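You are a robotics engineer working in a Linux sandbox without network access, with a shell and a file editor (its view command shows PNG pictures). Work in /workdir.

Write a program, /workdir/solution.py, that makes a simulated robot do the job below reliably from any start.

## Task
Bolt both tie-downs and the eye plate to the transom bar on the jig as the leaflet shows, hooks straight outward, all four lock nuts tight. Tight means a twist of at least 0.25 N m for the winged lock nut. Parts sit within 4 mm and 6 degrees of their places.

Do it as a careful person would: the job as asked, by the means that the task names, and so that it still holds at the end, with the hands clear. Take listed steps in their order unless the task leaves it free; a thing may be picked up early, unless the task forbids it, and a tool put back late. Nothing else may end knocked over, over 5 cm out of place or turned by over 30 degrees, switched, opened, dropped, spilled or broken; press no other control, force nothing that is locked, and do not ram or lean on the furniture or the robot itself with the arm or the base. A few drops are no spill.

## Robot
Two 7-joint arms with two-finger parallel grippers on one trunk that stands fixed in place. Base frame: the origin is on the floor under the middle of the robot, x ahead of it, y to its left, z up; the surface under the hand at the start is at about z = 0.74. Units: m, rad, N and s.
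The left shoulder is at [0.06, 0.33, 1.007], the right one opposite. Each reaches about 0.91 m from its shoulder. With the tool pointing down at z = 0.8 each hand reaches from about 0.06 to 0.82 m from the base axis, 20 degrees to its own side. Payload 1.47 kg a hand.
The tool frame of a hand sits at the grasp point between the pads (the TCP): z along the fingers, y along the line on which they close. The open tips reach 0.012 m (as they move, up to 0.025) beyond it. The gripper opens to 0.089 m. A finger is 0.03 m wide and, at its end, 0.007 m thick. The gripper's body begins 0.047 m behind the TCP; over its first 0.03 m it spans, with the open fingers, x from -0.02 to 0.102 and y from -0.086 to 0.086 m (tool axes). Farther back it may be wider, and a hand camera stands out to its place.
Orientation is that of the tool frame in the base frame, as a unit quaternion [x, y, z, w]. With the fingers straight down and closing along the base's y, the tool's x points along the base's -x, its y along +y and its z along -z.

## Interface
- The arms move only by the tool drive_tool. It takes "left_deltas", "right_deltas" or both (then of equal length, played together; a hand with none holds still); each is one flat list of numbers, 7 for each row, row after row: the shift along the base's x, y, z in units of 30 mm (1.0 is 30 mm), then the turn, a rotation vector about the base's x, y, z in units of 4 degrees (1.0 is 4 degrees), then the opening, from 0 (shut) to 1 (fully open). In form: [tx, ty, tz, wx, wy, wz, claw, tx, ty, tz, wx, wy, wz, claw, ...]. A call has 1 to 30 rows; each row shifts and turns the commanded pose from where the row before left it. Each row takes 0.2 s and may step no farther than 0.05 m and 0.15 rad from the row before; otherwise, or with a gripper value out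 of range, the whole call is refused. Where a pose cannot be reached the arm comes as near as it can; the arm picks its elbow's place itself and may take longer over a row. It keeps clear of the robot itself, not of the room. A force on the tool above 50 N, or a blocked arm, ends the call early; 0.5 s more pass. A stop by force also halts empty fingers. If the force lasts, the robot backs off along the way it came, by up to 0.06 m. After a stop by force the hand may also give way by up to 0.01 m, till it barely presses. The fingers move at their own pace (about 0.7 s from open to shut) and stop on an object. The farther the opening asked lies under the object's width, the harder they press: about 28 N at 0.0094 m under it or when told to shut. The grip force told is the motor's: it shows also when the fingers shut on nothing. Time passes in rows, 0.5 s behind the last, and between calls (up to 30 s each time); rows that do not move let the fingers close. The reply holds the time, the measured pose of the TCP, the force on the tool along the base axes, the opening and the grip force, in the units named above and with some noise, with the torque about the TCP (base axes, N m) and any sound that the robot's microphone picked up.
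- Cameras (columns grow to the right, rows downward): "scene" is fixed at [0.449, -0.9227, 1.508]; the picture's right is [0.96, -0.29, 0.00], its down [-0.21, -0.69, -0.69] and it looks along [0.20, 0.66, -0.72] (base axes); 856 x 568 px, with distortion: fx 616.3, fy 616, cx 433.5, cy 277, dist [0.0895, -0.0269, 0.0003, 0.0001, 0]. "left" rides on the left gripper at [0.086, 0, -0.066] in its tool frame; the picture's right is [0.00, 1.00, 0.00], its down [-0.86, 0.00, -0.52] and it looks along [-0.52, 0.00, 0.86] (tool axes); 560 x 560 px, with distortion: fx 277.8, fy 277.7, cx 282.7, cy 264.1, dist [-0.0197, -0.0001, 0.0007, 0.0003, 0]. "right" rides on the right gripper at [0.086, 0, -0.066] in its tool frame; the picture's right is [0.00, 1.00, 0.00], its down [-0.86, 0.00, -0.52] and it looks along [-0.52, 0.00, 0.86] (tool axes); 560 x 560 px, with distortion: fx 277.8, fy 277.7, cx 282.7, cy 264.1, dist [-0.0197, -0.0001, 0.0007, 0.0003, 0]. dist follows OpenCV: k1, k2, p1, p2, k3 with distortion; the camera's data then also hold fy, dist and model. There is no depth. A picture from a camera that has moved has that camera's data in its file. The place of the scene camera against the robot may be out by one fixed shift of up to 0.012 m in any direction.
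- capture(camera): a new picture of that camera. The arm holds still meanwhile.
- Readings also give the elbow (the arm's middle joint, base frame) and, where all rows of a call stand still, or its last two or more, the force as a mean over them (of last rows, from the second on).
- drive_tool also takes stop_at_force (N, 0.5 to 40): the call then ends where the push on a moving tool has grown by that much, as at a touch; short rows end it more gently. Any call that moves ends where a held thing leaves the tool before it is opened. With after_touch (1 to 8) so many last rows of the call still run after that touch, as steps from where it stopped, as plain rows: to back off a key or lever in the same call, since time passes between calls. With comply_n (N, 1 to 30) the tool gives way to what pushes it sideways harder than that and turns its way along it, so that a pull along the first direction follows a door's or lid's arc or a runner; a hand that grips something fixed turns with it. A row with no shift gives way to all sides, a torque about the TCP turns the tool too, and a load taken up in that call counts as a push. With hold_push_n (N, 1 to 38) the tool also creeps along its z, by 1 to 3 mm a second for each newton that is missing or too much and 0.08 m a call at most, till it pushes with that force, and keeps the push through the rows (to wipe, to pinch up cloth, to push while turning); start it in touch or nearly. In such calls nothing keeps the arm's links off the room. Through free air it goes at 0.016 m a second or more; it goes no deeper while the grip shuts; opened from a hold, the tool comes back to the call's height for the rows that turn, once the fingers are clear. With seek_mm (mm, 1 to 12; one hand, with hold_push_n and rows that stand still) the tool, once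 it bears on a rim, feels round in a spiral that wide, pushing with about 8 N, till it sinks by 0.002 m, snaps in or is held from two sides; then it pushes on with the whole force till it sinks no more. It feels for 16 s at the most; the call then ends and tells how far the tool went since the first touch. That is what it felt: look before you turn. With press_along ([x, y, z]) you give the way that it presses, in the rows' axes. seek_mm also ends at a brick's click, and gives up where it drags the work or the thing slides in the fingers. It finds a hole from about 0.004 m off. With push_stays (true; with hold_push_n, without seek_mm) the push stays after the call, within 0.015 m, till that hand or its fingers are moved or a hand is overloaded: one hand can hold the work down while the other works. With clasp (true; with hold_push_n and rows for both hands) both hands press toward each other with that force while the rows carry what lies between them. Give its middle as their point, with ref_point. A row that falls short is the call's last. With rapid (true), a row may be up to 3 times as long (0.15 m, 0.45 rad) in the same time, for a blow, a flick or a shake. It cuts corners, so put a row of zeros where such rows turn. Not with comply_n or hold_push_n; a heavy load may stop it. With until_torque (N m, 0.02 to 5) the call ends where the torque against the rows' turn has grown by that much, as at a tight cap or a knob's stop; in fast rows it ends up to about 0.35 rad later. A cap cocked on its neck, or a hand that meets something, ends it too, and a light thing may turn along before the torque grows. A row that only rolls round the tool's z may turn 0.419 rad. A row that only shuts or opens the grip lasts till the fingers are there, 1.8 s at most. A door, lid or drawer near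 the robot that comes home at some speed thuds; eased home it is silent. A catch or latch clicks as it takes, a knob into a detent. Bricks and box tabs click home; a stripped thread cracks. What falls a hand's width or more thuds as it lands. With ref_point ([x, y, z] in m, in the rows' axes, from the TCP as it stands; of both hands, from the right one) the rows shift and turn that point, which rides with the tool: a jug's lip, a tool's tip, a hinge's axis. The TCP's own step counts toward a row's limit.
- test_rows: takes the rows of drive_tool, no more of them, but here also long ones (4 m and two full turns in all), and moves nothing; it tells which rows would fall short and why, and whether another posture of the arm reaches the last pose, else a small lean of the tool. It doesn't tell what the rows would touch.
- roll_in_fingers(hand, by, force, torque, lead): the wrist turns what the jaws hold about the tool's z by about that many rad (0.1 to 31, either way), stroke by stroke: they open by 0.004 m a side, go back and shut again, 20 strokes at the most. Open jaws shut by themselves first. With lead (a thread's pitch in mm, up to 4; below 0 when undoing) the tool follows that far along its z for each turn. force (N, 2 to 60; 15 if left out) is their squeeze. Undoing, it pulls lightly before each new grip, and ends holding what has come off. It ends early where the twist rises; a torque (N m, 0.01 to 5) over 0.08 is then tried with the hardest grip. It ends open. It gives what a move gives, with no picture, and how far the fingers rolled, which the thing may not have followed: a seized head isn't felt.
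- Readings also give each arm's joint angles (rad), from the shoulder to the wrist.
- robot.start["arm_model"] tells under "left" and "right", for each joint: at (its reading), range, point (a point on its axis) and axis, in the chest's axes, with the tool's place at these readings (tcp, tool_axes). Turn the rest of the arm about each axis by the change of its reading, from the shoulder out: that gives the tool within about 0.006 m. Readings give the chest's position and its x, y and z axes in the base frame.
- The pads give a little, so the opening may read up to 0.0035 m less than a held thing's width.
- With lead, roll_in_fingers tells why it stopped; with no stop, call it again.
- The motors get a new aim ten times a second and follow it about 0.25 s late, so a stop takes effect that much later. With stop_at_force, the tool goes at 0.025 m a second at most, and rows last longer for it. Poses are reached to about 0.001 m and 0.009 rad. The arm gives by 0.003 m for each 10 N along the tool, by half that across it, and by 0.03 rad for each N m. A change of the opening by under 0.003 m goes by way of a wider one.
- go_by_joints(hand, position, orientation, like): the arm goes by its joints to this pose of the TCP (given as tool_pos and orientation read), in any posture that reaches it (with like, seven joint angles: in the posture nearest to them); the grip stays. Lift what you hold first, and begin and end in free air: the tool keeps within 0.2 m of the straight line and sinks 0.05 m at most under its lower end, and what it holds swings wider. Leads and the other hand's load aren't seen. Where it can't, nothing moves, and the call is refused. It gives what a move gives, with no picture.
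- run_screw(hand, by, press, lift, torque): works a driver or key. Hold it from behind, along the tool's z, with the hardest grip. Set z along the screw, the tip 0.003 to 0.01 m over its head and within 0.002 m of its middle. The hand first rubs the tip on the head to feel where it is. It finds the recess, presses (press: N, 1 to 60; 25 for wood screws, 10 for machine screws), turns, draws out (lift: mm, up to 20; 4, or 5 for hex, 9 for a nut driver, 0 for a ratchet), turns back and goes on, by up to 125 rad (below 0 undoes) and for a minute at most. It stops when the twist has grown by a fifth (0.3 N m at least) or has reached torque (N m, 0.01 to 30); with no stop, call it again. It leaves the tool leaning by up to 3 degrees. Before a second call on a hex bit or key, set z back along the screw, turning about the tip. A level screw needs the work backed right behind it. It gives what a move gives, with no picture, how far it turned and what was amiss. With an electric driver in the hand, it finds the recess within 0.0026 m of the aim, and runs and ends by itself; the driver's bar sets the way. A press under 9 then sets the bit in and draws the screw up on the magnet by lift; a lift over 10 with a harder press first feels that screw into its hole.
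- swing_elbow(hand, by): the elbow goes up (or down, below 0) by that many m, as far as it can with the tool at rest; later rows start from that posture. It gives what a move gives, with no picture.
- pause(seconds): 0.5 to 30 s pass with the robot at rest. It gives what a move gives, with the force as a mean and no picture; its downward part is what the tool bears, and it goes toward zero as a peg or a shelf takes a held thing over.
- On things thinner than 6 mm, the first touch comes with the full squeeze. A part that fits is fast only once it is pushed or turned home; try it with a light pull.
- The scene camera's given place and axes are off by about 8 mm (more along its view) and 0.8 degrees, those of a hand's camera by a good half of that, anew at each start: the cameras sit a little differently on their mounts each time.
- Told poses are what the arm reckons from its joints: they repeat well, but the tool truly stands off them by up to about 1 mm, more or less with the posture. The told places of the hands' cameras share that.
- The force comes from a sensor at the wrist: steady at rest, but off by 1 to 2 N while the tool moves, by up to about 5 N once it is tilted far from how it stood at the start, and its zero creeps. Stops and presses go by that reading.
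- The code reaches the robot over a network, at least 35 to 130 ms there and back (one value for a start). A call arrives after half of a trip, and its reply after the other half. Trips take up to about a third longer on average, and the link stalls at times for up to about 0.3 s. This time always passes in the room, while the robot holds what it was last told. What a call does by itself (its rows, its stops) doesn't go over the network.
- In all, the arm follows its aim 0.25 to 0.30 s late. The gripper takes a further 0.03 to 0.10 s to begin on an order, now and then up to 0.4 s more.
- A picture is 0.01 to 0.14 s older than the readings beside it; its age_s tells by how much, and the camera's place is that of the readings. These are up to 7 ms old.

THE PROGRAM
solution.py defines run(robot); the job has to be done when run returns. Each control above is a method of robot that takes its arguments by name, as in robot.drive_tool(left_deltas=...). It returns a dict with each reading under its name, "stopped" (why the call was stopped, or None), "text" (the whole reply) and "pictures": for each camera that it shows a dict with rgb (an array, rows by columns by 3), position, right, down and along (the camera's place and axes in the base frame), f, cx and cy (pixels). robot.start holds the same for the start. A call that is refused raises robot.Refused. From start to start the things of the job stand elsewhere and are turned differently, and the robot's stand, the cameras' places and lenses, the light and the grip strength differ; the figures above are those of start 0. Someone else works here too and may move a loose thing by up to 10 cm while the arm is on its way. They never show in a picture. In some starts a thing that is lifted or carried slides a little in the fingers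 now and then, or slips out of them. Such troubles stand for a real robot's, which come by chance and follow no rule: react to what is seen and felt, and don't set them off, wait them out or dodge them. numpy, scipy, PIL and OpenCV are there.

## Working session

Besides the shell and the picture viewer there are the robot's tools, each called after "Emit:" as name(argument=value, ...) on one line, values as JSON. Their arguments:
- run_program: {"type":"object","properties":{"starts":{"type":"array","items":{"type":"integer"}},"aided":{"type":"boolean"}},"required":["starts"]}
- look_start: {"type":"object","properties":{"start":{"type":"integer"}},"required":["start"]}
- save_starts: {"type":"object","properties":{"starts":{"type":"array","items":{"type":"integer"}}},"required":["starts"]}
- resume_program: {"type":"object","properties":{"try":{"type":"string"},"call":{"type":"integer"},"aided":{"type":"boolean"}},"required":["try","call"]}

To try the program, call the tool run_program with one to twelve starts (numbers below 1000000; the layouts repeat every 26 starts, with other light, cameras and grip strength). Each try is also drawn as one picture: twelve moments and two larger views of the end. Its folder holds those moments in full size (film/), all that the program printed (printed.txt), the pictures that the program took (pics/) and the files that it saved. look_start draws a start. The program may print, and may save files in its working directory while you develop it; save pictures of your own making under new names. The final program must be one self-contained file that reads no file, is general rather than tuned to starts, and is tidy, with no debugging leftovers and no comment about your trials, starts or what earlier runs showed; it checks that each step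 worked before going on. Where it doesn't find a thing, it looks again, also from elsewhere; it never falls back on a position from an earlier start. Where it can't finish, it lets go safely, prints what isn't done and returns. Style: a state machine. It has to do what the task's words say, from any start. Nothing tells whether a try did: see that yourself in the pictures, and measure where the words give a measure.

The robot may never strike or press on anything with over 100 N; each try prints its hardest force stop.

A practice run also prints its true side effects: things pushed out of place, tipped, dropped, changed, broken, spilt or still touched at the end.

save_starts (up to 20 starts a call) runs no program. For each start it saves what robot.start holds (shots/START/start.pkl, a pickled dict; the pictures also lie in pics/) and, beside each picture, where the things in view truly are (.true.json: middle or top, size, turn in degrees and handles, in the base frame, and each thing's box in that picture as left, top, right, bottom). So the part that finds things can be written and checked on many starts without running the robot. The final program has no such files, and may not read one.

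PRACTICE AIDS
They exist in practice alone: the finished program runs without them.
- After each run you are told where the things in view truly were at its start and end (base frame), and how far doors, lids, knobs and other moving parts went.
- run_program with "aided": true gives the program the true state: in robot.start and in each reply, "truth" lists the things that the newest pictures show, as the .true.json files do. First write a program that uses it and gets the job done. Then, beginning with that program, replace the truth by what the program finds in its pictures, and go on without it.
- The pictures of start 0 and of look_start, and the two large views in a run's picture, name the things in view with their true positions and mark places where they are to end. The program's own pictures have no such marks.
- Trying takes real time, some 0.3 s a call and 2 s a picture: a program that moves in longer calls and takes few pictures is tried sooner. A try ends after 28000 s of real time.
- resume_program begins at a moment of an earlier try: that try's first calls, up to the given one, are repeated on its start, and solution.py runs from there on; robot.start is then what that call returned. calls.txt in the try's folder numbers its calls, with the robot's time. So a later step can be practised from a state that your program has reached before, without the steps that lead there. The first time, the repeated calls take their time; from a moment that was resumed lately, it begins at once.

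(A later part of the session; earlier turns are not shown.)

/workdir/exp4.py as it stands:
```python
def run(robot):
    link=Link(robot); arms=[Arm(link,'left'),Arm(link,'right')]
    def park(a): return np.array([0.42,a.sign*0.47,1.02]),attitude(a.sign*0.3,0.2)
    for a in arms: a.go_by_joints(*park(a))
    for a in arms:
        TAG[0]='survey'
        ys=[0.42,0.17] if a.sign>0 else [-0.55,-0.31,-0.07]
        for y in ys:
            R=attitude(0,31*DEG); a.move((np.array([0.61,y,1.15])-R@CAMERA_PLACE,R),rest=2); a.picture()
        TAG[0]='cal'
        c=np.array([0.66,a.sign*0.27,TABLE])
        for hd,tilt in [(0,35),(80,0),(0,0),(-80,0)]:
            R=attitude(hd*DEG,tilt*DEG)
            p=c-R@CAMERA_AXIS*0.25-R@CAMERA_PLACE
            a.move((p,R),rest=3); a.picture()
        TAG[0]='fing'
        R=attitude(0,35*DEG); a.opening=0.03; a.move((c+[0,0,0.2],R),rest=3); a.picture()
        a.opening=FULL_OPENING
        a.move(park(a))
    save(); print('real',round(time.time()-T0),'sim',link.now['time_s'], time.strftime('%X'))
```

Emit:
run_program(starts=[14,15,16,17,18,19,20,21,22,23,25])

```text
start 14: the program ran to its end; ended at 63 s after 34 calls; force stops 0; side effects: none; picture: runs/009_start14/film.png
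truly, at the start (base frame, m): short hex bolt middle [0.592, 0.169, 0.777], turned -109.0 degrees; wide backing washer middle [0.575, 0.399, 0.76], turned -85.0 degrees; small gold washer middle [0.574, -0.054, 0.76], turned -111.0 degrees; short hex bolt middle [0.579, 0.13, 0.777], turned -109.0 degrees; wide backing washer middle [0.579, 0.349, 0.76], turned -85.0 degrees; small gold washer middle [0.558, -0.094, 0.76], turned -111.0 degrees; short hex bolt middle [0.565, 0.09, 0.777], turned -109.0 degrees; wide backing washer middle [0.583, 0.299, 0.76], turned -85.0 degrees; small gold washer middle [0.543, -0.134, 0.76], turned -111.0 degrees; short hex bolt middle [0.552, 0.05, 0.777], turned -109.0 degrees; wide backing washer middle [0.588, 0.25, 0.76], turned -85.0 degrees; small gold washer middle [0.528, -0.174, 0.76], turned -111.0 degrees; transom bar middle [0.826, -0.094, 0.759], turned -98.0 degrees; gold eye plate middle [0.604, -0.331, 0.761], turned 14.0 degrees; retractable tie-down middle [0.753, 0.338, 0.771], turned -106.0 degrees; retractable tie-down middle [0.732, -0.424, 0.771], turned 1.0 degrees
truly, at the end (base frame, m): short hex bolt middle [0.592, 0.169, 0.777], turned -109.0 degrees; wide backing washer middle [0.575, 0.399, 0.76], turned -85.0 degrees; small gold washer middle [0.574, -0.054, 0.76], turned -111.0 degrees; short hex bolt middle [0.579, 0.13, 0.777], turned -109.0 degrees; wide backing washer middle [0.579, 0.349, 0.76], turned -85.0 degrees; small gold washer middle [0.558, -0.094, 0.76], turned -111.0 degrees; short hex bolt middle [0.565, 0.09, 0.777], turned -109.0 degrees; wide backing washer middle [0.583, 0.299, 0.76], turned -85.0 degrees; small gold washer middle [0.543, -0.134, 0.76], turned -111.0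 degrees; short hex bolt middle [0.552, 0.05, 0.777], turned -109.0 degrees; wide backing washer middle [0.588, 0.25, 0.76], turned -85.0 degrees; small gold washer middle [0.528, -0.174, 0.76], turned -111.0 degrees; transom bar middle [0.826, -0.094, 0.759], turned -98.0 degrees; gold eye plate middle [0.604, -0.331, 0.761], turned 14.0 degrees; retractable tie-down middle [0.753, 0.338, 0.771], turned -106.0 degrees; retractable tie-down middle [0.732, -0.424, 0.771], turned 1.0 degrees
real 92 sim 62.8 18:40:04

start 15: the program ran to its end; ended at 63 s after 34 calls; force stops 0; side effects: none; picture: runs/009_start15/film.png
truly, at the start (base frame, m): short hex bolt middle [0.659, 0.037, 0.777], turned -87.0 degrees; wide backing washer middle [0.614, 0.287, 0.76], turned -104.0 degrees; small gold washer middle [0.634, -0.22, 0.76], turned -111.0 degrees; short hex bolt middle [0.661, -0.005, 0.777], turned -87.0 degrees; wide backing washer middle [0.602, 0.239, 0.76], turned -104.0 degrees; small gold washer middle [0.619, -0.26, 0.76], turned -111.0 degrees; short hex bolt middle [0.664, -0.047, 0.777], turned -87.0 degrees; wide backing washer middle [0.59, 0.19, 0.76], turned -104.0 degrees; small gold washer middle [0.603, -0.3, 0.76], turned -111.0 degrees; short hex bolt middle [0.666, -0.089, 0.777], turned -87.0 degrees; wide backing washer middle [0.578, 0.142, 0.76], turned -104.0 degrees; small gold washer middle [0.588, -0.34, 0.76], turned -111.0 degrees; transom bar middle [0.85, -0.136, 0.759], turned -89.0 degrees; gold eye plate middle [0.759, -0.381, 0.761], turned -104.0 degrees; retractable tie-down middle [0.776, 0.284, 0.771], turned -36.0 degrees; retractable tie-down middle [0.75, -0.514, 0.771], turned 1.0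 degrees
truly, at the end (base frame, m): short hex bolt middle [0.659, 0.037, 0.777], turned -87.0 degrees; wide backing washer middle [0.614, 0.287, 0.76], turned -104.0 degrees; small gold washer middle [0.634, -0.22, 0.76], turned -111.0 degrees; short hex bolt middle [0.661, -0.005, 0.777], turned -87.0 degrees; wide backing washer middle [0.602, 0.239, 0.76], turned -104.0 degrees; small gold washer middle [0.619, -0.26, 0.76], turned -111.0 degrees; short hex bolt middle [0.664, -0.047, 0.777], turned -87.0 degrees; wide backing washer middle [0.59, 0.19, 0.76], turned -104.0 degrees; small gold washer middle [0.603, -0.3, 0.76], turned -111.0 degrees; short hex bolt middle [0.666, -0.089, 0.777], turned -87.0 degrees; wide backing washer middle [0.578, 0.142, 0.76], turned -104.0 degrees; small gold washer middle [0.588, -0.34, 0.76], turned -111.0 degrees; transom bar middle [0.85, -0.136, 0.759], turned -89.0 degrees; gold eye plate middle [0.759, -0.381, 0.761], turned -104.0 degrees; retractable tie-down middle [0.776, 0.284, 0.771], turned -36.0 degrees; retractable tie-down middle [0.75, -0.514, 0.771], turned 1.0 degrees
real 92 sim 62.7 18:40:07

start 16: the program ran to its end; ended at 60 s after 34 calls; force stops 0; side effects: none; picture: runs/009_start16/film.png
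truly, at the start (base frame, m): short hex bolt middle [0.564, 0.195, 0.777], turned -77.0 degrees; wide backing washer middle [0.612, 0.468, 0.76], turned -105.0 degrees; small gold washer middle [0.555, -0.042, 0.76], turned -87.0 degrees; short hex bolt middle [0.573, 0.154, 0.777], turned -77.0 degrees; wide backing washer middle [0.599, 0.419, 0.76], turned -105.0 degrees; small gold washer middle [0.557, -0.085, 0.76], turned -87.0 degrees; short hex bolt middle [0.583, 0.113, 0.777], turned -77.0 degrees; wide backing washer middle [0.585, 0.371, 0.76], turned -105.0 degrees; small gold washer middle [0.56, -0.127, 0.76], turned -87.0 degrees; short hex bolt middle [0.592, 0.072, 0.777], turned -77.0 degrees; wide backing washer middle [0.572, 0.323, 0.76], turned -105.0 degrees; small gold washer middle [0.562, -0.17, 0.76], turned -87.0 degrees; transom bar middle [0.789, 0.016, 0.759], turned 104.0 degrees; gold eye plate middle [0.789, -0.295, 0.761], turned -10.0 degrees; retractable tie-down middle [0.738, 0.417, 0.771], turned 69.0 degrees; retractable tie-down middle [0.665, -0.441, 0.771], turned -89.0 degrees
truly, at the end (base frame, m): short hex bolt middle [0.564, 0.195, 0.777], turned -77.0 degrees; wide backing washer middle [0.612, 0.468, 0.76], turned -105.0 degrees; small gold washer middle [0.555, -0.042, 0.76], turned -87.0 degrees; short hex bolt middle [0.573, 0.154, 0.777], turned -77.0 degrees; wide backing washer middle [0.599, 0.419, 0.76], turned -105.0 degrees; small gold washer middle [0.557, -0.085, 0.76], turned -87.0 degrees; short hex bolt middle [0.583, 0.113, 0.777], turned -77.0 degrees; wide backing washer middle [0.585, 0.371, 0.76], turned -105.0 degrees; small gold washer middle [0.56, -0.127, 0.76], turned -87.0 degrees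; short hex bolt middle [0.592, 0.072, 0.777], turned -77.0 degrees; wide backing washer middle [0.572, 0.323, 0.76], turned -105.0 degrees; small gold washer middle [0.562, -0.17, 0.76], turned -87.0 degrees; transom bar middle [0.789, 0.016, 0.759], turned 104.0 degrees; gold eye plate middle [0.789, -0.295, 0.761], turned -10.0 degrees; retractable tie-down middle [0.738, 0.417, 0.771], turned 69.0 degrees; retractable tie-down middle [0.665, -0.441, 0.771], turned -89.0 degrees
real 90 sim 59.8 18:40:04

start 17: the program ran to its end; ended at 60 s after 34 calls; force stops 0; side effects: none; picture: runs/009_start17/film.png
truly, at the start (base frame, m): short hex bolt middle [0.526, 0.06, 0.777], turned -71.0 degrees; wide backing washer middle [0.614, 0.316, 0.76], turned -107.0 degrees; small gold washer middle [0.521, -0.127, 0.76], turned -85.0 degrees; short hex bolt middle [0.54, 0.02, 0.777], turned -71.0 degrees; wide backing washer middle [0.599, 0.269, 0.76], turned -107.0 degrees; small gold washer middle [0.525, -0.17, 0.76], turned -85.0 degrees; short hex bolt middle [0.554, -0.019, 0.777], turned -71.0 degrees; wide backing washer middle [0.585, 0.221, 0.76], turned -107.0 degrees; small gold washer middle [0.529, -0.213, 0.76], turned -85.0 degrees; short hex bolt middle [0.568, -0.059, 0.777], turned -71.0 degrees; wide backing washer middle [0.57, 0.173, 0.76], turned -107.0 degrees; small gold washer middle [0.533, -0.256, 0.76], turned -85.0 degrees; transom bar middle [0.842, -0.058, 0.759], turned -88.0 degrees; gold eye plate middle [0.762, -0.39, 0.761], turned 94.0 degrees; retractable tie-down middle [0.716, 0.282, 0.771], turned -105.0 degrees; retractable tie-down middle [0.723, -0.587, 0.771], turned -78.0 degrees
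truly, at the end (base frame, m): short hex bolt middle [0.526, 0.06, 0.777], turned -71.0 degrees; wide backing washer middle [0.614, 0.316, 0.76], turned -107.0 degrees; small gold washer middle [0.521, -0.127, 0.76], turned -85.0 degrees; short hex bolt middle [0.54, 0.02, 0.777], turned -71.0 degrees; wide backing washer middle [0.599, 0.269, 0.76], turned -107.0 degrees; small gold washer middle [0.525, -0.17, 0.76], turned -85.0 degrees; short hex bolt middle [0.554, -0.019, 0.777], turned -71.0 degrees; wide backing washer middle [0.585, 0.221, 0.76], turned -107.0 degrees; small gold washer middle [0.529, -0.213, 0.76], turned -85.0 degrees; short hex bolt middle [0.568, -0.059, 0.777], turned -71.0 degrees; wide backing washer middle [0.57, 0.173, 0.76], turned -107.0 degrees; small gold washer middle [0.533, -0.256, 0.76], turned -85.0 degrees; transom bar middle [0.842, -0.058, 0.759], turned -88.0 degrees; gold eye plate middle [0.762, -0.39, 0.761], turned 94.0 degrees; retractable tie-down middle [0.716, 0.282, 0.771], turned -105.0 degrees; retractable tie-down middle [0.723, -0.587, 0.771], turned -78.0 degrees
real 80 sim 59.8 18:40:32

start 18: the program ran to its end; ended at 63 s after 34 calls; force stops 0; side effects: none; picture: runs/009_start18/film.png
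truly, at the start (base frame, m): short hex bolt middle [0.551, 0.119, 0.777], turned -96.0 degrees; wide backing washer middle [0.649, 0.39, 0.76], turned -75.0 degrees; small gold washer middle [0.586, -0.188, 0.76], turned -75.0 degrees; short hex bolt middle [0.547, 0.077, 0.777], turned -96.0 degrees; wide backing washer middle [0.662, 0.341, 0.76], turned -75.0 degrees; small gold washer middle [0.597, -0.229, 0.76], turned -75.0 degrees; short hex bolt middle [0.543, 0.035, 0.777], turned -96.0 degrees; wide backing washer middle [0.675, 0.293, 0.76], turned -75.0 degrees; small gold washer middle [0.609, -0.271, 0.76], turned -75.0 degrees; short hex bolt middle [0.538, -0.006, 0.777], turned -96.0 degrees; wide backing washer middle [0.689, 0.245, 0.76], turned -75.0 degrees; small gold washer middle [0.62, -0.312, 0.76], turned -75.0 degrees; transom bar middle [0.815, -0.065, 0.759], turned -90.0 degrees; gold eye plate middle [0.736, -0.189, 0.761], turned -90.0 degrees; retractable tie-down middle [0.885, 0.369, 0.771], turned 109.0 degrees; retractable tie-down middle [0.839, -0.502, 0.771], turned -20.0 degrees
truly, at the end (base frame, m): short hex bolt middle [0.551, 0.119, 0.777], turned -96.0 degrees; wide backing washer middle [0.649, 0.39, 0.76], turned -75.0 degrees; small gold washer middle [0.586, -0.188, 0.76], turned -75.0 degrees; short hex bolt middle [0.547, 0.077, 0.777], turned -96.0 degrees; wide backing washer middle [0.662, 0.341, 0.76], turned -75.0 degrees; small gold washer middle [0.597, -0.229, 0.76], turned -75.0 degrees; short hex bolt middle [0.543, 0.035, 0.777], turned -96.0 degrees; wide backing washer middle [0.675, 0.293, 0.76], turned -75.0 degrees; small gold washer middle [0.609, -0.271, 0.76], turned -75.0 degrees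; short hex bolt middle [0.538, -0.006, 0.777], turned -96.0 degrees; wide backing washer middle [0.689, 0.245, 0.76], turned -75.0 degrees; small gold washer middle [0.62, -0.312, 0.76], turned -75.0 degrees; transom bar middle [0.815, -0.065, 0.759], turned -90.0 degrees; gold eye plate middle [0.736, -0.189, 0.761], turned -90.0 degrees; retractable tie-down middle [0.885, 0.369, 0.771], turned 109.0 degrees; retractable tie-down middle [0.839, -0.502, 0.771], turned -20.0 degrees
real 85 sim 63.3 18:41:12

start 19: the program ran to its end; ended at 63 s after 34 calls; force stops 0; side effects: none; picture: runs/009_start19/film.png
truly, at the start (base frame, m): short hex bolt middle [0.558, 0.115, 0.777], turned -93.0 degrees; wide backing washer middle [0.56, 0.34, 0.76], turned -96.0 degrees; small gold washer middle [0.551, -0.081, 0.76], turned -83.0 degrees; short hex bolt middle [0.556, 0.073, 0.777], turned -93.0 degrees; wide backing washer middle [0.555, 0.291, 0.76], turned -96.0 degrees; small gold washer middle [0.556, -0.123, 0.76], turned -83.0 degrees; short hex bolt middle [0.554, 0.031, 0.777], turned -93.0 degrees; wide backing washer middle [0.549, 0.241, 0.76], turned -96.0 degrees; small gold washer middle [0.561, -0.166, 0.76], turned -83.0 degrees; short hex bolt middle [0.552, -0.011, 0.777], turned -93.0 degrees; wide backing washer middle [0.544, 0.191, 0.76], turned -96.0 degrees; small gold washer middle [0.566, -0.209, 0.76], turned -83.0 degrees; transom bar middle [0.806, -0.063, 0.759], turned -97.0 degrees; gold eye plate middle [0.593, -0.333, 0.761], turned -4.0 degrees; retractable tie-down middle [0.785, 0.394, 0.771], turned -102.0 degrees; retractable tie-down middle [0.824, -0.412, 0.771], turned 9.0 degrees
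truly, at the end (base frame, m): short hex bolt middle [0.558, 0.115, 0.777], turned -93.0 degrees; wide backing washer middle [0.56, 0.34, 0.76], turned -96.0 degrees; small gold washer middle [0.551, -0.081, 0.76], turned -83.0 degrees; short hex bolt middle [0.556, 0.073, 0.777], turned -93.0 degrees; wide backing washer middle [0.555, 0.291, 0.76], turned -96.0 degrees; small gold washer middle [0.556, -0.123, 0.76], turned -83.0 degrees; short hex bolt middle [0.554, 0.031, 0.777], turned -93.0 degrees; wide backing washer middle [0.549, 0.241, 0.76], turned -96.0 degrees; small gold washer middle [0.561, -0.166, 0.76], turned -83.0 degrees; short hex bolt middle [0.552, -0.011, 0.777], turned -93.0 degrees; wide backing washer middle [0.544, 0.191, 0.76], turned -96.0 degrees; small gold washer middle [0.566, -0.209, 0.76], turned -83.0 degrees; transom bar middle [0.806, -0.063, 0.759], turned -97.0 degrees; gold eye plate middle [0.593, -0.333, 0.761], turned -4.0 degrees; retractable tie-down middle [0.785, 0.394, 0.771], turned -102.0 degrees; retractable tie-down middle [0.824, -0.412, 0.771], turned 9.0 degrees
real 84 sim 62.6 18:41:11

start 20: the program ran to its end; ended at 60 s after 34 calls; force stops 0; side effects: none; picture: runs/009_start20/film.png
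truly, at the start (base frame, m): short hex bolt middle [0.576, 0.219, 0.777], turned -95.0 degrees; wide backing washer middle [0.63, 0.441, 0.76], turned -110.0 degrees; small gold washer middle [0.584, 0.001, 0.76], turned -101.0 degrees; short hex bolt middle [0.573, 0.177, 0.777], turned -95.0 degrees; wide backing washer middle [0.613, 0.394, 0.76], turned -110.0 degrees; small gold washer middle [0.576, -0.041, 0.76], turned -101.0 degrees; short hex bolt middle [0.569, 0.135, 0.777], turned -95.0 degrees; wide backing washer middle [0.595, 0.347, 0.76], turned -110.0 degrees; small gold washer middle [0.568, -0.083, 0.76], turned -101.0 degrees; short hex bolt middle [0.565, 0.094, 0.777], turned -95.0 degrees; wide backing washer middle [0.578, 0.3, 0.76], turned -110.0 degrees; small gold washer middle [0.559, -0.126, 0.76], turned -101.0 degrees; transom bar middle [0.802, 0.108, 0.759], turned -70.0 degrees; gold eye plate middle [0.556, -0.267, 0.761], turned 63.0 degrees; retractable tie-down middle [0.823, 0.506, 0.771], turned 158.0 degrees; retractable tie-down middle [0.839, -0.339, 0.771], turned 128.0 degrees
truly, at the end (base frame, m): short hex bolt middle [0.576, 0.219, 0.777], turned -95.0 degrees; wide backing washer middle [0.63, 0.441, 0.76], turned -110.0 degrees; small gold washer middle [0.584, 0.001, 0.76], turned -101.0 degrees; short hex bolt middle [0.573, 0.177, 0.777], turned -95.0 degrees; wide backing washer middle [0.613, 0.394, 0.76], turned -110.0 degrees; small gold washer middle [0.576, -0.041, 0.76], turned -101.0 degrees; short hex bolt middle [0.569, 0.135, 0.777], turned -95.0 degrees; wide backing washer middle [0.595, 0.347, 0.76], turned -110.0 degrees; short hex bolt middle [0.565, 0.094, 0.777], turned -95.0 degrees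; wide backing washer middle [0.578, 0.3, 0.76], turned -110.0 degrees; small gold washer middle [0.559, -0.126, 0.76], turned -101.0 degrees; transom bar middle [0.802, 0.108, 0.759], turned -70.0 degrees; gold eye plate middle [0.556, -0.267, 0.761], turned 63.0 degrees; retractable tie-down middle [0.823, 0.506, 0.771], turned 158.0 degrees; retractable tie-down middle [0.839, -0.339, 0.771], turned 128.0 degrees; winged lock nut middle [0.693, -0.394, 0.751], turned 151.0 degrees
real 80 sim 60.4 18:40:25

start 21: the program ran to its end; ended at 62 s after 34 calls; force stops 0; side effects: none; picture: runs/009_start21/film.png
truly, at the start (base frame, m): short hex bolt middle [0.597, 0.156, 0.777], turned -88.0 degrees; wide backing washer middle [0.61, 0.372, 0.76], turned -101.0 degrees; small gold washer middle [0.668, -0.037, 0.76], turned -90.0 degrees; short hex bolt middle [0.598, 0.114, 0.777], turned -88.0 degrees; wide backing washer middle [0.6, 0.323, 0.76], turned -101.0 degrees; small gold washer middle [0.669, -0.08, 0.76], turned -90.0 degrees; short hex bolt middle [0.6, 0.072, 0.777], turned -88.0 degrees; wide backing washer middle [0.59, 0.274, 0.76], turned -101.0 degrees; small gold washer middle [0.669, -0.123, 0.76], turned -90.0 degrees; short hex bolt middle [0.601, 0.03, 0.777], turned -88.0 degrees; wide backing washer middle [0.58, 0.224, 0.76], turned -101.0 degrees; small gold washer middle [0.669, -0.166, 0.76], turned -90.0 degrees; transom bar middle [0.827, -0.026, 0.759], turned -99.0 degrees; gold eye plate middle [0.817, -0.327, 0.761], turned -2.0 degrees; retractable tie-down middle [0.713, 0.403, 0.771], turned -108.0 degrees; retractable tie-down middle [0.773, -0.477, 0.771], turned -71.0 degrees
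truly, at the end (base frame, m): short hex bolt middle [0.597, 0.156, 0.777], turned -88.0 degrees; wide backing washer middle [0.61, 0.372, 0.76], turned -101.0 degrees; small gold washer middle [0.668, -0.037, 0.76], turned -90.0 degrees; short hex bolt middle [0.598, 0.114, 0.777], turned -88.0 degrees; wide backing washer middle [0.6, 0.323, 0.76], turned -101.0 degrees; small gold washer middle [0.669, -0.08, 0.76], turned -90.0 degrees; short hex bolt middle [0.6, 0.072, 0.777], turned -88.0 degrees; wide backing washer middle [0.59, 0.274, 0.76], turned -101.0 degrees; small gold washer middle [0.669, -0.123, 0.76], turned -90.0 degrees; short hex bolt middle [0.601, 0.03, 0.777], turned -88.0 degrees; wide backing washer middle [0.58, 0.224, 0.76], turned -101.0 degrees; small gold washer middle [0.669, -0.166, 0.76], turned -90.0 degrees; transom bar middle [0.827, -0.026, 0.759], turned -99.0 degrees; gold eye plate middle [0.817, -0.327, 0.761], turned -2.0 degrees; retractable tie-down middle [0.713, 0.403, 0.771], turned -108.0 degrees; retractable tie-down middle [0.773, -0.477, 0.771], turned -71.0 degrees
real 79 sim 62.0 18:41:01

start 22: the program ran to its end; ended at 62 s after 34 calls; force stops 0; side effects: none; picture: runs/009_start22/film.png
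truly, at the start (base frame, m): short hex bolt middle [0.581, 0.125, 0.777], turned -88.0 degrees; wide backing washer middle [0.596, 0.378, 0.76], turned -110.0 degrees; small gold washer middle [0.599, -0.098, 0.76], turned -102.0 degrees; short hex bolt middle [0.583, 0.083, 0.777], turned -88.0 degrees; wide backing washer middle [0.578, 0.331, 0.76], turned -110.0 degrees; small gold washer middle [0.59, -0.14, 0.76], turned -102.0 degrees; short hex bolt middle [0.584, 0.041, 0.777], turned -88.0 degrees; wide backing washer middle [0.561, 0.284, 0.76], turned -110.0 degrees; small gold washer middle [0.582, -0.182, 0.76], turned -102.0 degrees; short hex bolt middle [0.586, -0.001, 0.777], turned -88.0 degrees; wide backing washer middle [0.544, 0.237, 0.76], turned -110.0 degrees; small gold washer middle [0.573, -0.225, 0.76], turned -102.0 degrees; transom bar middle [0.794, -0.175, 0.759], turned -94.0 degrees; gold eye plate middle [0.883, -0.282, 0.761], turned -95.0 degrees; retractable tie-down middle [0.707, 0.301, 0.771], turned 72.0 degrees; retractable tie-down middle [0.745, -0.491, 0.771], turned 2.0 degrees
truly, at the end (base frame, m): short hex bolt middle [0.581, 0.125, 0.777], turned -88.0 degrees; wide backing washer middle [0.596, 0.378, 0.76], turned -110.0 degrees; small gold washer middle [0.599, -0.098, 0.76], turned -102.0 degrees; short hex bolt middle [0.583, 0.083, 0.777], turned -88.0 degrees; wide backing washer middle [0.578, 0.331, 0.76], turned -110.0 degrees; small gold washer middle [0.59, -0.14, 0.76], turned -102.0 degrees; short hex bolt middle [0.584, 0.041, 0.777], turned -88.0 degrees; wide backing washer middle [0.561, 0.284, 0.76], turned -110.0 degrees; small gold washer middle [0.582, -0.182, 0.76], turned -102.0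 degrees; short hex bolt middle [0.586, -0.001, 0.777], turned -88.0 degrees; wide backing washer middle [0.544, 0.237, 0.76], turned -110.0 degrees; small gold washer middle [0.573, -0.225, 0.76], turned -102.0 degrees; transom bar middle [0.794, -0.175, 0.759], turned -94.0 degrees; gold eye plate middle [0.883, -0.282, 0.761], turned -95.0 degrees; retractable tie-down middle [0.707, 0.301, 0.771], turned 72.0 degrees; retractable tie-down middle [0.745, -0.491, 0.771], turned 2.0 degrees
real 87 sim 62.1 18:40:01

start 23: the program ran to its end; ended at 62 s after 34 calls; force stops 0; side effects: none; picture: runs/009_start23/film.png
truly, at the start (base frame, m): short hex bolt middle [0.535, 0.079, 0.777], turned -83.0 degrees; wide backing washer middle [0.622, 0.277, 0.76], turned -78.0 degrees; small gold washer middle [0.568, -0.204, 0.76], turned -92.0 degrees; short hex bolt middle [0.541, 0.037, 0.777], turned -83.0 degrees; wide backing washer middle [0.633, 0.228, 0.76], turned -78.0 degrees; small gold washer middle [0.567, -0.247, 0.76], turned -92.0 degrees; short hex bolt middle [0.546, -0.004, 0.777], turned -83.0 degrees; wide backing washer middle [0.643, 0.179, 0.76], turned -78.0 degrees; small gold washer middle [0.566, -0.29, 0.76], turned -92.0 degrees; short hex bolt middle [0.551, -0.046, 0.777], turned -83.0 degrees; wide backing washer middle [0.654, 0.13, 0.76], turned -78.0 degrees; small gold washer middle [0.564, -0.333, 0.76], turned -92.0 degrees; transom bar middle [0.844, -0.087, 0.759], turned -95.0 degrees; gold eye plate middle [0.918, -0.448, 0.761], turned 9.0 degrees; retractable tie-down middle [0.788, 0.31, 0.771], turned 103.0 degrees; retractable tie-down middle [0.842, -0.621, 0.771], turned -16.0 degrees
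truly, at the end (base frame, m): short hex bolt middle [0.535, 0.079, 0.777], turned -83.0 degrees; wide backing washer middle [0.622, 0.277, 0.76], turned -78.0 degrees; small gold washer middle [0.568, -0.204, 0.76], turned -92.0 degrees; short hex bolt middle [0.541, 0.037, 0.777], turned -83.0 degrees; wide backing washer middle [0.633, 0.228, 0.76], turned -78.0 degrees; small gold washer middle [0.567, -0.247, 0.76], turned -92.0 degrees; short hex bolt middle [0.546, -0.004, 0.777], turned -83.0 degrees; wide backing washer middle [0.643, 0.179, 0.76], turned -78.0 degrees; small gold washer middle [0.566, -0.29, 0.76], turned -92.0 degrees; wide backing washer middle [0.654, 0.13, 0.76], turned -78.0 degrees; small gold washer middle [0.564, -0.333, 0.76], turned -92.0 degrees; transom bar middle [0.844, -0.087, 0.759], turned -95.0 degrees; gold eye plate middle [0.918, -0.448, 0.761], turned 9.0 degrees; retractable tie-down middle [0.788, 0.31, 0.771], turned 103.0 degrees; retractable tie-down middle [0.842, -0.621, 0.771], turned -16.0 degrees; winged lock nut middle [0.635, -0.39, 0.751], turned -166.0 degrees
real 80 sim 61.5 18:40:29

start 25: the program ran to its end; ended at 61 s after 34 calls; force stops 0; side effects: none; picture: runs/009_start25/film.png
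truly, at the start (base frame, m): short hex bolt middle [0.564, 0.103, 0.777], turned -105.0 degrees; wide backing washer middle [0.595, 0.359, 0.76], turned -93.0 degrees; small gold washer middle [0.605, -0.157, 0.76], turned -99.0 degrees; short hex bolt middle [0.553, 0.062, 0.777], turned -105.0 degrees; wide backing washer middle [0.593, 0.309, 0.76], turned -93.0 degrees; small gold washer middle [0.599, -0.2, 0.76], turned -99.0 degrees; short hex bolt middle [0.542, 0.022, 0.777], turned -105.0 degrees; wide backing washer middle [0.59, 0.259, 0.76], turned -93.0 degrees; small gold washer middle [0.592, -0.242, 0.76], turned -99.0 degrees; short hex bolt middle [0.531, -0.019, 0.777], turned -105.0 degrees; wide backing washer middle [0.588, 0.21, 0.76], turned -93.0 degrees; small gold washer middle [0.585, -0.285, 0.76], turned -99.0 degrees; transom bar middle [0.843, -0.093, 0.759], turned -97.0 degrees; gold eye plate middle [0.705, -0.335, 0.761], turned -49.0 degrees; retractable tie-down middle [0.691, 0.242, 0.771], turned -102.0 degrees; retractable tie-down middle [0.708, -0.476, 0.771], turned 19.0 degrees
truly, at the end (base frame, m): short hex bolt middle [0.564, 0.103, 0.777], turned -105.0 degrees; wide backing washer middle [0.595, 0.359, 0.76], turned -93.0 degrees; small gold washer middle [0.605, -0.157, 0.76], turned -99.0 degrees; short hex bolt middle [0.553, 0.062, 0.777], turned -105.0 degrees; wide backing washer middle [0.593, 0.309, 0.76], turned -93.0 degrees; small gold washer middle [0.599, -0.2, 0.76], turned -99.0 degrees; short hex bolt middle [0.542, 0.022, 0.777], turned -105.0 degrees; wide backing washer middle [0.59, 0.259, 0.76], turned -93.0 degrees; small gold washer middle [0.592, -0.242, 0.76], turned -99.0 degrees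; short hex bolt middle [0.531, -0.019, 0.777], turned -105.0 degrees; small gold washer middle [0.585, -0.285, 0.76], turned -99.0 degrees; transom bar middle [0.843, -0.093, 0.759], turned -97.0 degrees; gold eye plate middle [0.705, -0.335, 0.761], turned -49.0 degrees; retractable tie-down middle [0.691, 0.242, 0.771], turned -102.0 degrees; retractable tie-down middle [0.708, -0.476, 0.771], turned 19.0 degrees; winged lock nut middle [0.524, -0.201, 0.751], turned 74.0 degrees
real 80 sim 61.4 18:40:31
```

```bash
cd /workdir; ls runs
```

```text
003_start0
004_start24
005_start0
006_start0
007_start1
007_start24
007_start4
008_start0
008_start10
008_start11
008_start12
008_start13
008_start2
008_start3
008_start5
008_start6
008_start7
008_start8
008_start9
009_start14
009_start15
009_start16
009_start17
009_start18
009_start19
009_start20
009_start21
009_start22
009_start23
009_start25
```

```bash
cd /workdir; ls; wc -l src/*.py *.py
```

```text
cal0.pkl
dev.py
exp1.py
exp2.py
exp3.py
exp4.py
geo.py
kin0.py
lib0.py
mont.py
pics
runs
shots
solution.py
src
start0
t.py
view
   52 src/a_head.py
  147 src/b_arm.py
  131 src/c_view.py
   13 src/dbg.py
   18 dev.py
   12 exp1.py
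   43 exp2.py
   46 exp3.py
   20 exp4.py
   83 geo.py
   32 kin0.py
   71 lib0.py
   14 mont.py
  269 solution.py
   17 t.py
  968 total
```

```bash
cd /workdir; cat src/a_head.py src/b_arm.py
```

```text
"""Bolts two tie-downs and an eye plate to a transom bar, as the leaflet shows."""
from functools import cached_property
from itertools import combinations, product

import cv2
import numpy as np
from scipy.optimize import least_squares
from scipy.spatial.transform import Rotation

MM = 0.001
DEG = np.pi / 180
UP = np.array([0.0, 0.0, 1.0])
TABLE = 0.74


class Trouble(Exception):
    """A step did not work out; the state machine decides what follows."""


def wrap(angle, period=2 * np.pi):
    return (angle + period / 2) % period - period / 2


def unit(angle):
    return np.array([np.cos(angle), np.sin(angle), 0.0])


def bearing(vector):
    return np.arctan2(vector[1], vector[0])


def turn(rotvec):
    return cv2.Rodrigues(np.asarray(rotvec, float))[0]


def rotvec(matrix):
    return Rotation.from_matrix(matrix).as_rotvec()


def yawed(angle):
    return turn(UP * angle)


def at_height(point, z):
    return np.array([point[0], point[1], z])


def apart(a, b):
    """Distance of two points, seen from above."""
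    return np.hypot(a[0] - b[0], a[1] - b[1])


# ---------------------------------------------------------------- the arms

FINGERS_DOWN = np.diag([1.0, -1.0, -1.0])
FULL_OPENING = 0.0888
CAMERA_PLACE = np.array([0.086, 0.0, -0.066])
CAMERA_AXIS = np.array([-0.518, 0.0, 0.855])


def attitude(heading, tilt=0.0):
    """Tool axes with the camera's side toward heading and the fingers leaning that way by tilt."""
    return yawed(heading) @ turn([0, -tilt, 0]) @ FINGERS_DOWN


def lean_and_heading(axes):
    """Splits tool axes into a lean (a level rotation vector) and a heading."""
    normal = np.cross(-UP, axes[:, 2])
    lean = normal / np.sinc(np.arccos(np.clip(-axes[2, 2], -1, 1)) / np.pi)
    return lean, bearing((turn(-lean) @ axes)[:, 0])


def tip_reach(opening):
    """How far the finger tips stand beyond the TCP: the fingers swing on links."""
    return np.sqrt(0.055 ** 2 - (opening / 2 - 0.009) ** 2) - 0.030


class Link:
    """The robot and its newest readings."""

    def __init__(self, robot):
        self.robot = robot
        self.now = robot.start

    def call(self, control, **arguments):
        try:
            reply = getattr(self.robot, control)(**arguments)
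        except self.robot.Refused as refusal:
            raise Trouble(f"{control} was refused: {refusal}") from refusal
        if "time_s" in reply:
            self.now = reply
        return reply


class Arm:
    """One arm: its reach, its commanded pose, its moves and its camera."""

    def __init__(self, link, side):
        self.link, self.side = link, side
        self.sign = 1 if side == "left" else -1
        model = link.now["arm_model"][side]
        self.shoulder = np.array(model["point"][0]) + link.now["chest position"]
        self.mount = np.zeros(6)
        self.opening = FULL_OPENING
        self.aim, self.aim_axes = self.position, self.axes

    def reading(self, name):
        return np.array(self.link.now[f"{self.side}_{name}"], float)

    @property
    def position(self):
        return self.reading("tool_pos")

    @property
    def axes(self):
        return Rotation.from_quat(self.reading("orientation")).as_matrix()

    @property
    def width(self):
        return float(self.reading("grip_width"))

    @property
    def force(self):
        return self.reading("ft_force")

    def outward(self, point):
        return bearing(np.asarray(point) - self.shoulder)

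    def spare(self, position, axes):
        """How much farther the arm could stretch at this pose."""
        offset = position - 0.247 * axes[:, 2] - self.shoulder
        along = offset @ axes[:, 2]
        across = np.sqrt(max(offset @ offset - along ** 2, 0.0))
        return 0.644 - np.hypot(along, across - 0.076)

    def elbow_up(self, position, axes):
        """Rough joint angles of the posture with the elbow above the line to the hand."""
        outward = self.outward(position)
        spin = wrap(lean_and_heading(axes)[1] - outward)
        return [-self.sign * outward, 0.3, 0.0, 1.8, 0.0, 0.8, self.sign * spin]

    def go_by_joints(self, position, axes):
        self.link.call("go_by_joints", hand=self.side, position=[float(v) for v in position],
                       orientation=Rotation.from_matrix(axes).as_quat().tolist(),
                       like=[float(v) for v in self.elbow_up(position, axes)])
        self.aim, self.aim_axes = self.position, self.axes

    def line(self, start, end, step, sweep=0.13):
        """Poses along a straight line; the wrist turns the way that keeps it off its end stop."""
        (p0, axes0), (p1, axes1) = start, end
        ends = []
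        for position, axes in (start, end):
            lean, heading = lean_and_heading(axes)
            outward = self.outward(position)
            ends.append(np.append(lean, outward + wrap(heading - outward)))
        change = ends[1] - ends[0]
        angle = np.linalg.norm(change[:3]) + abs(change[3])
        count = int(max(1, np.ceil(np.linalg.norm(p1 - p0) / step), np.ceil(angle / sweep)))
        poses = []
        for share in np.arange(1, count + 1) / count:
            blend = ends[0] + share * change
            poses.append((p0 + share * (p1 - p0), turn(blend[:3]) @ attitude(blend[3])))
        return poses

    def follow(self, poses, **options):
        """Drives through the poses, one row each. Returns why the arm stopped early, or None."""
        for first in range(0, len(poses), 30):
            rows = []
            for position, axes in poses[first:first + 30]:
                rows += [*(position - self.aim) / 0.03, *rotvec(axes @ self.aim_axes.T) / (4 * DEG),
                         min(1.0, self.opening / FULL_OPENING)]
                self.aim, self.aim_axes = position, axes
            options[f"{self.side}_deltas"] = [float(v) for v in rows]
            stopped = self.link.call("drive_tool", **options)["stopped"]
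            if stopped:
                self.aim, self.aim_axes = self.position, self.axes
                return stopped
        return None

    def move(self, *stations, step=0.04, rest=0, **options):
        """Goes through stations (position, axes or None), then stands still for some rows."""
        poses = [(self.aim, self.aim_axes)]
        for position, axes in stations:
            goal = (np.array(position, float), poses[-1][1] if axes is None else axes)
            poses += self.line(poses[-1], goal, step)
        return self.follow(poses[1:] + poses[-1:] * rest, **options)

    def shift(self, offset, **options):
        return self.move((self.aim + offset, None), **options)

    def grip(self, opening):
        self.opening = max(0.0, opening)
        self.follow([(self.aim, self.aim_axes)])

    def picture(self):
        reply = self.link.call("capture", camera=self.side)
        return View(reply["pictures"][self.side], self.mount, self.position, self.axes, self.width)
```

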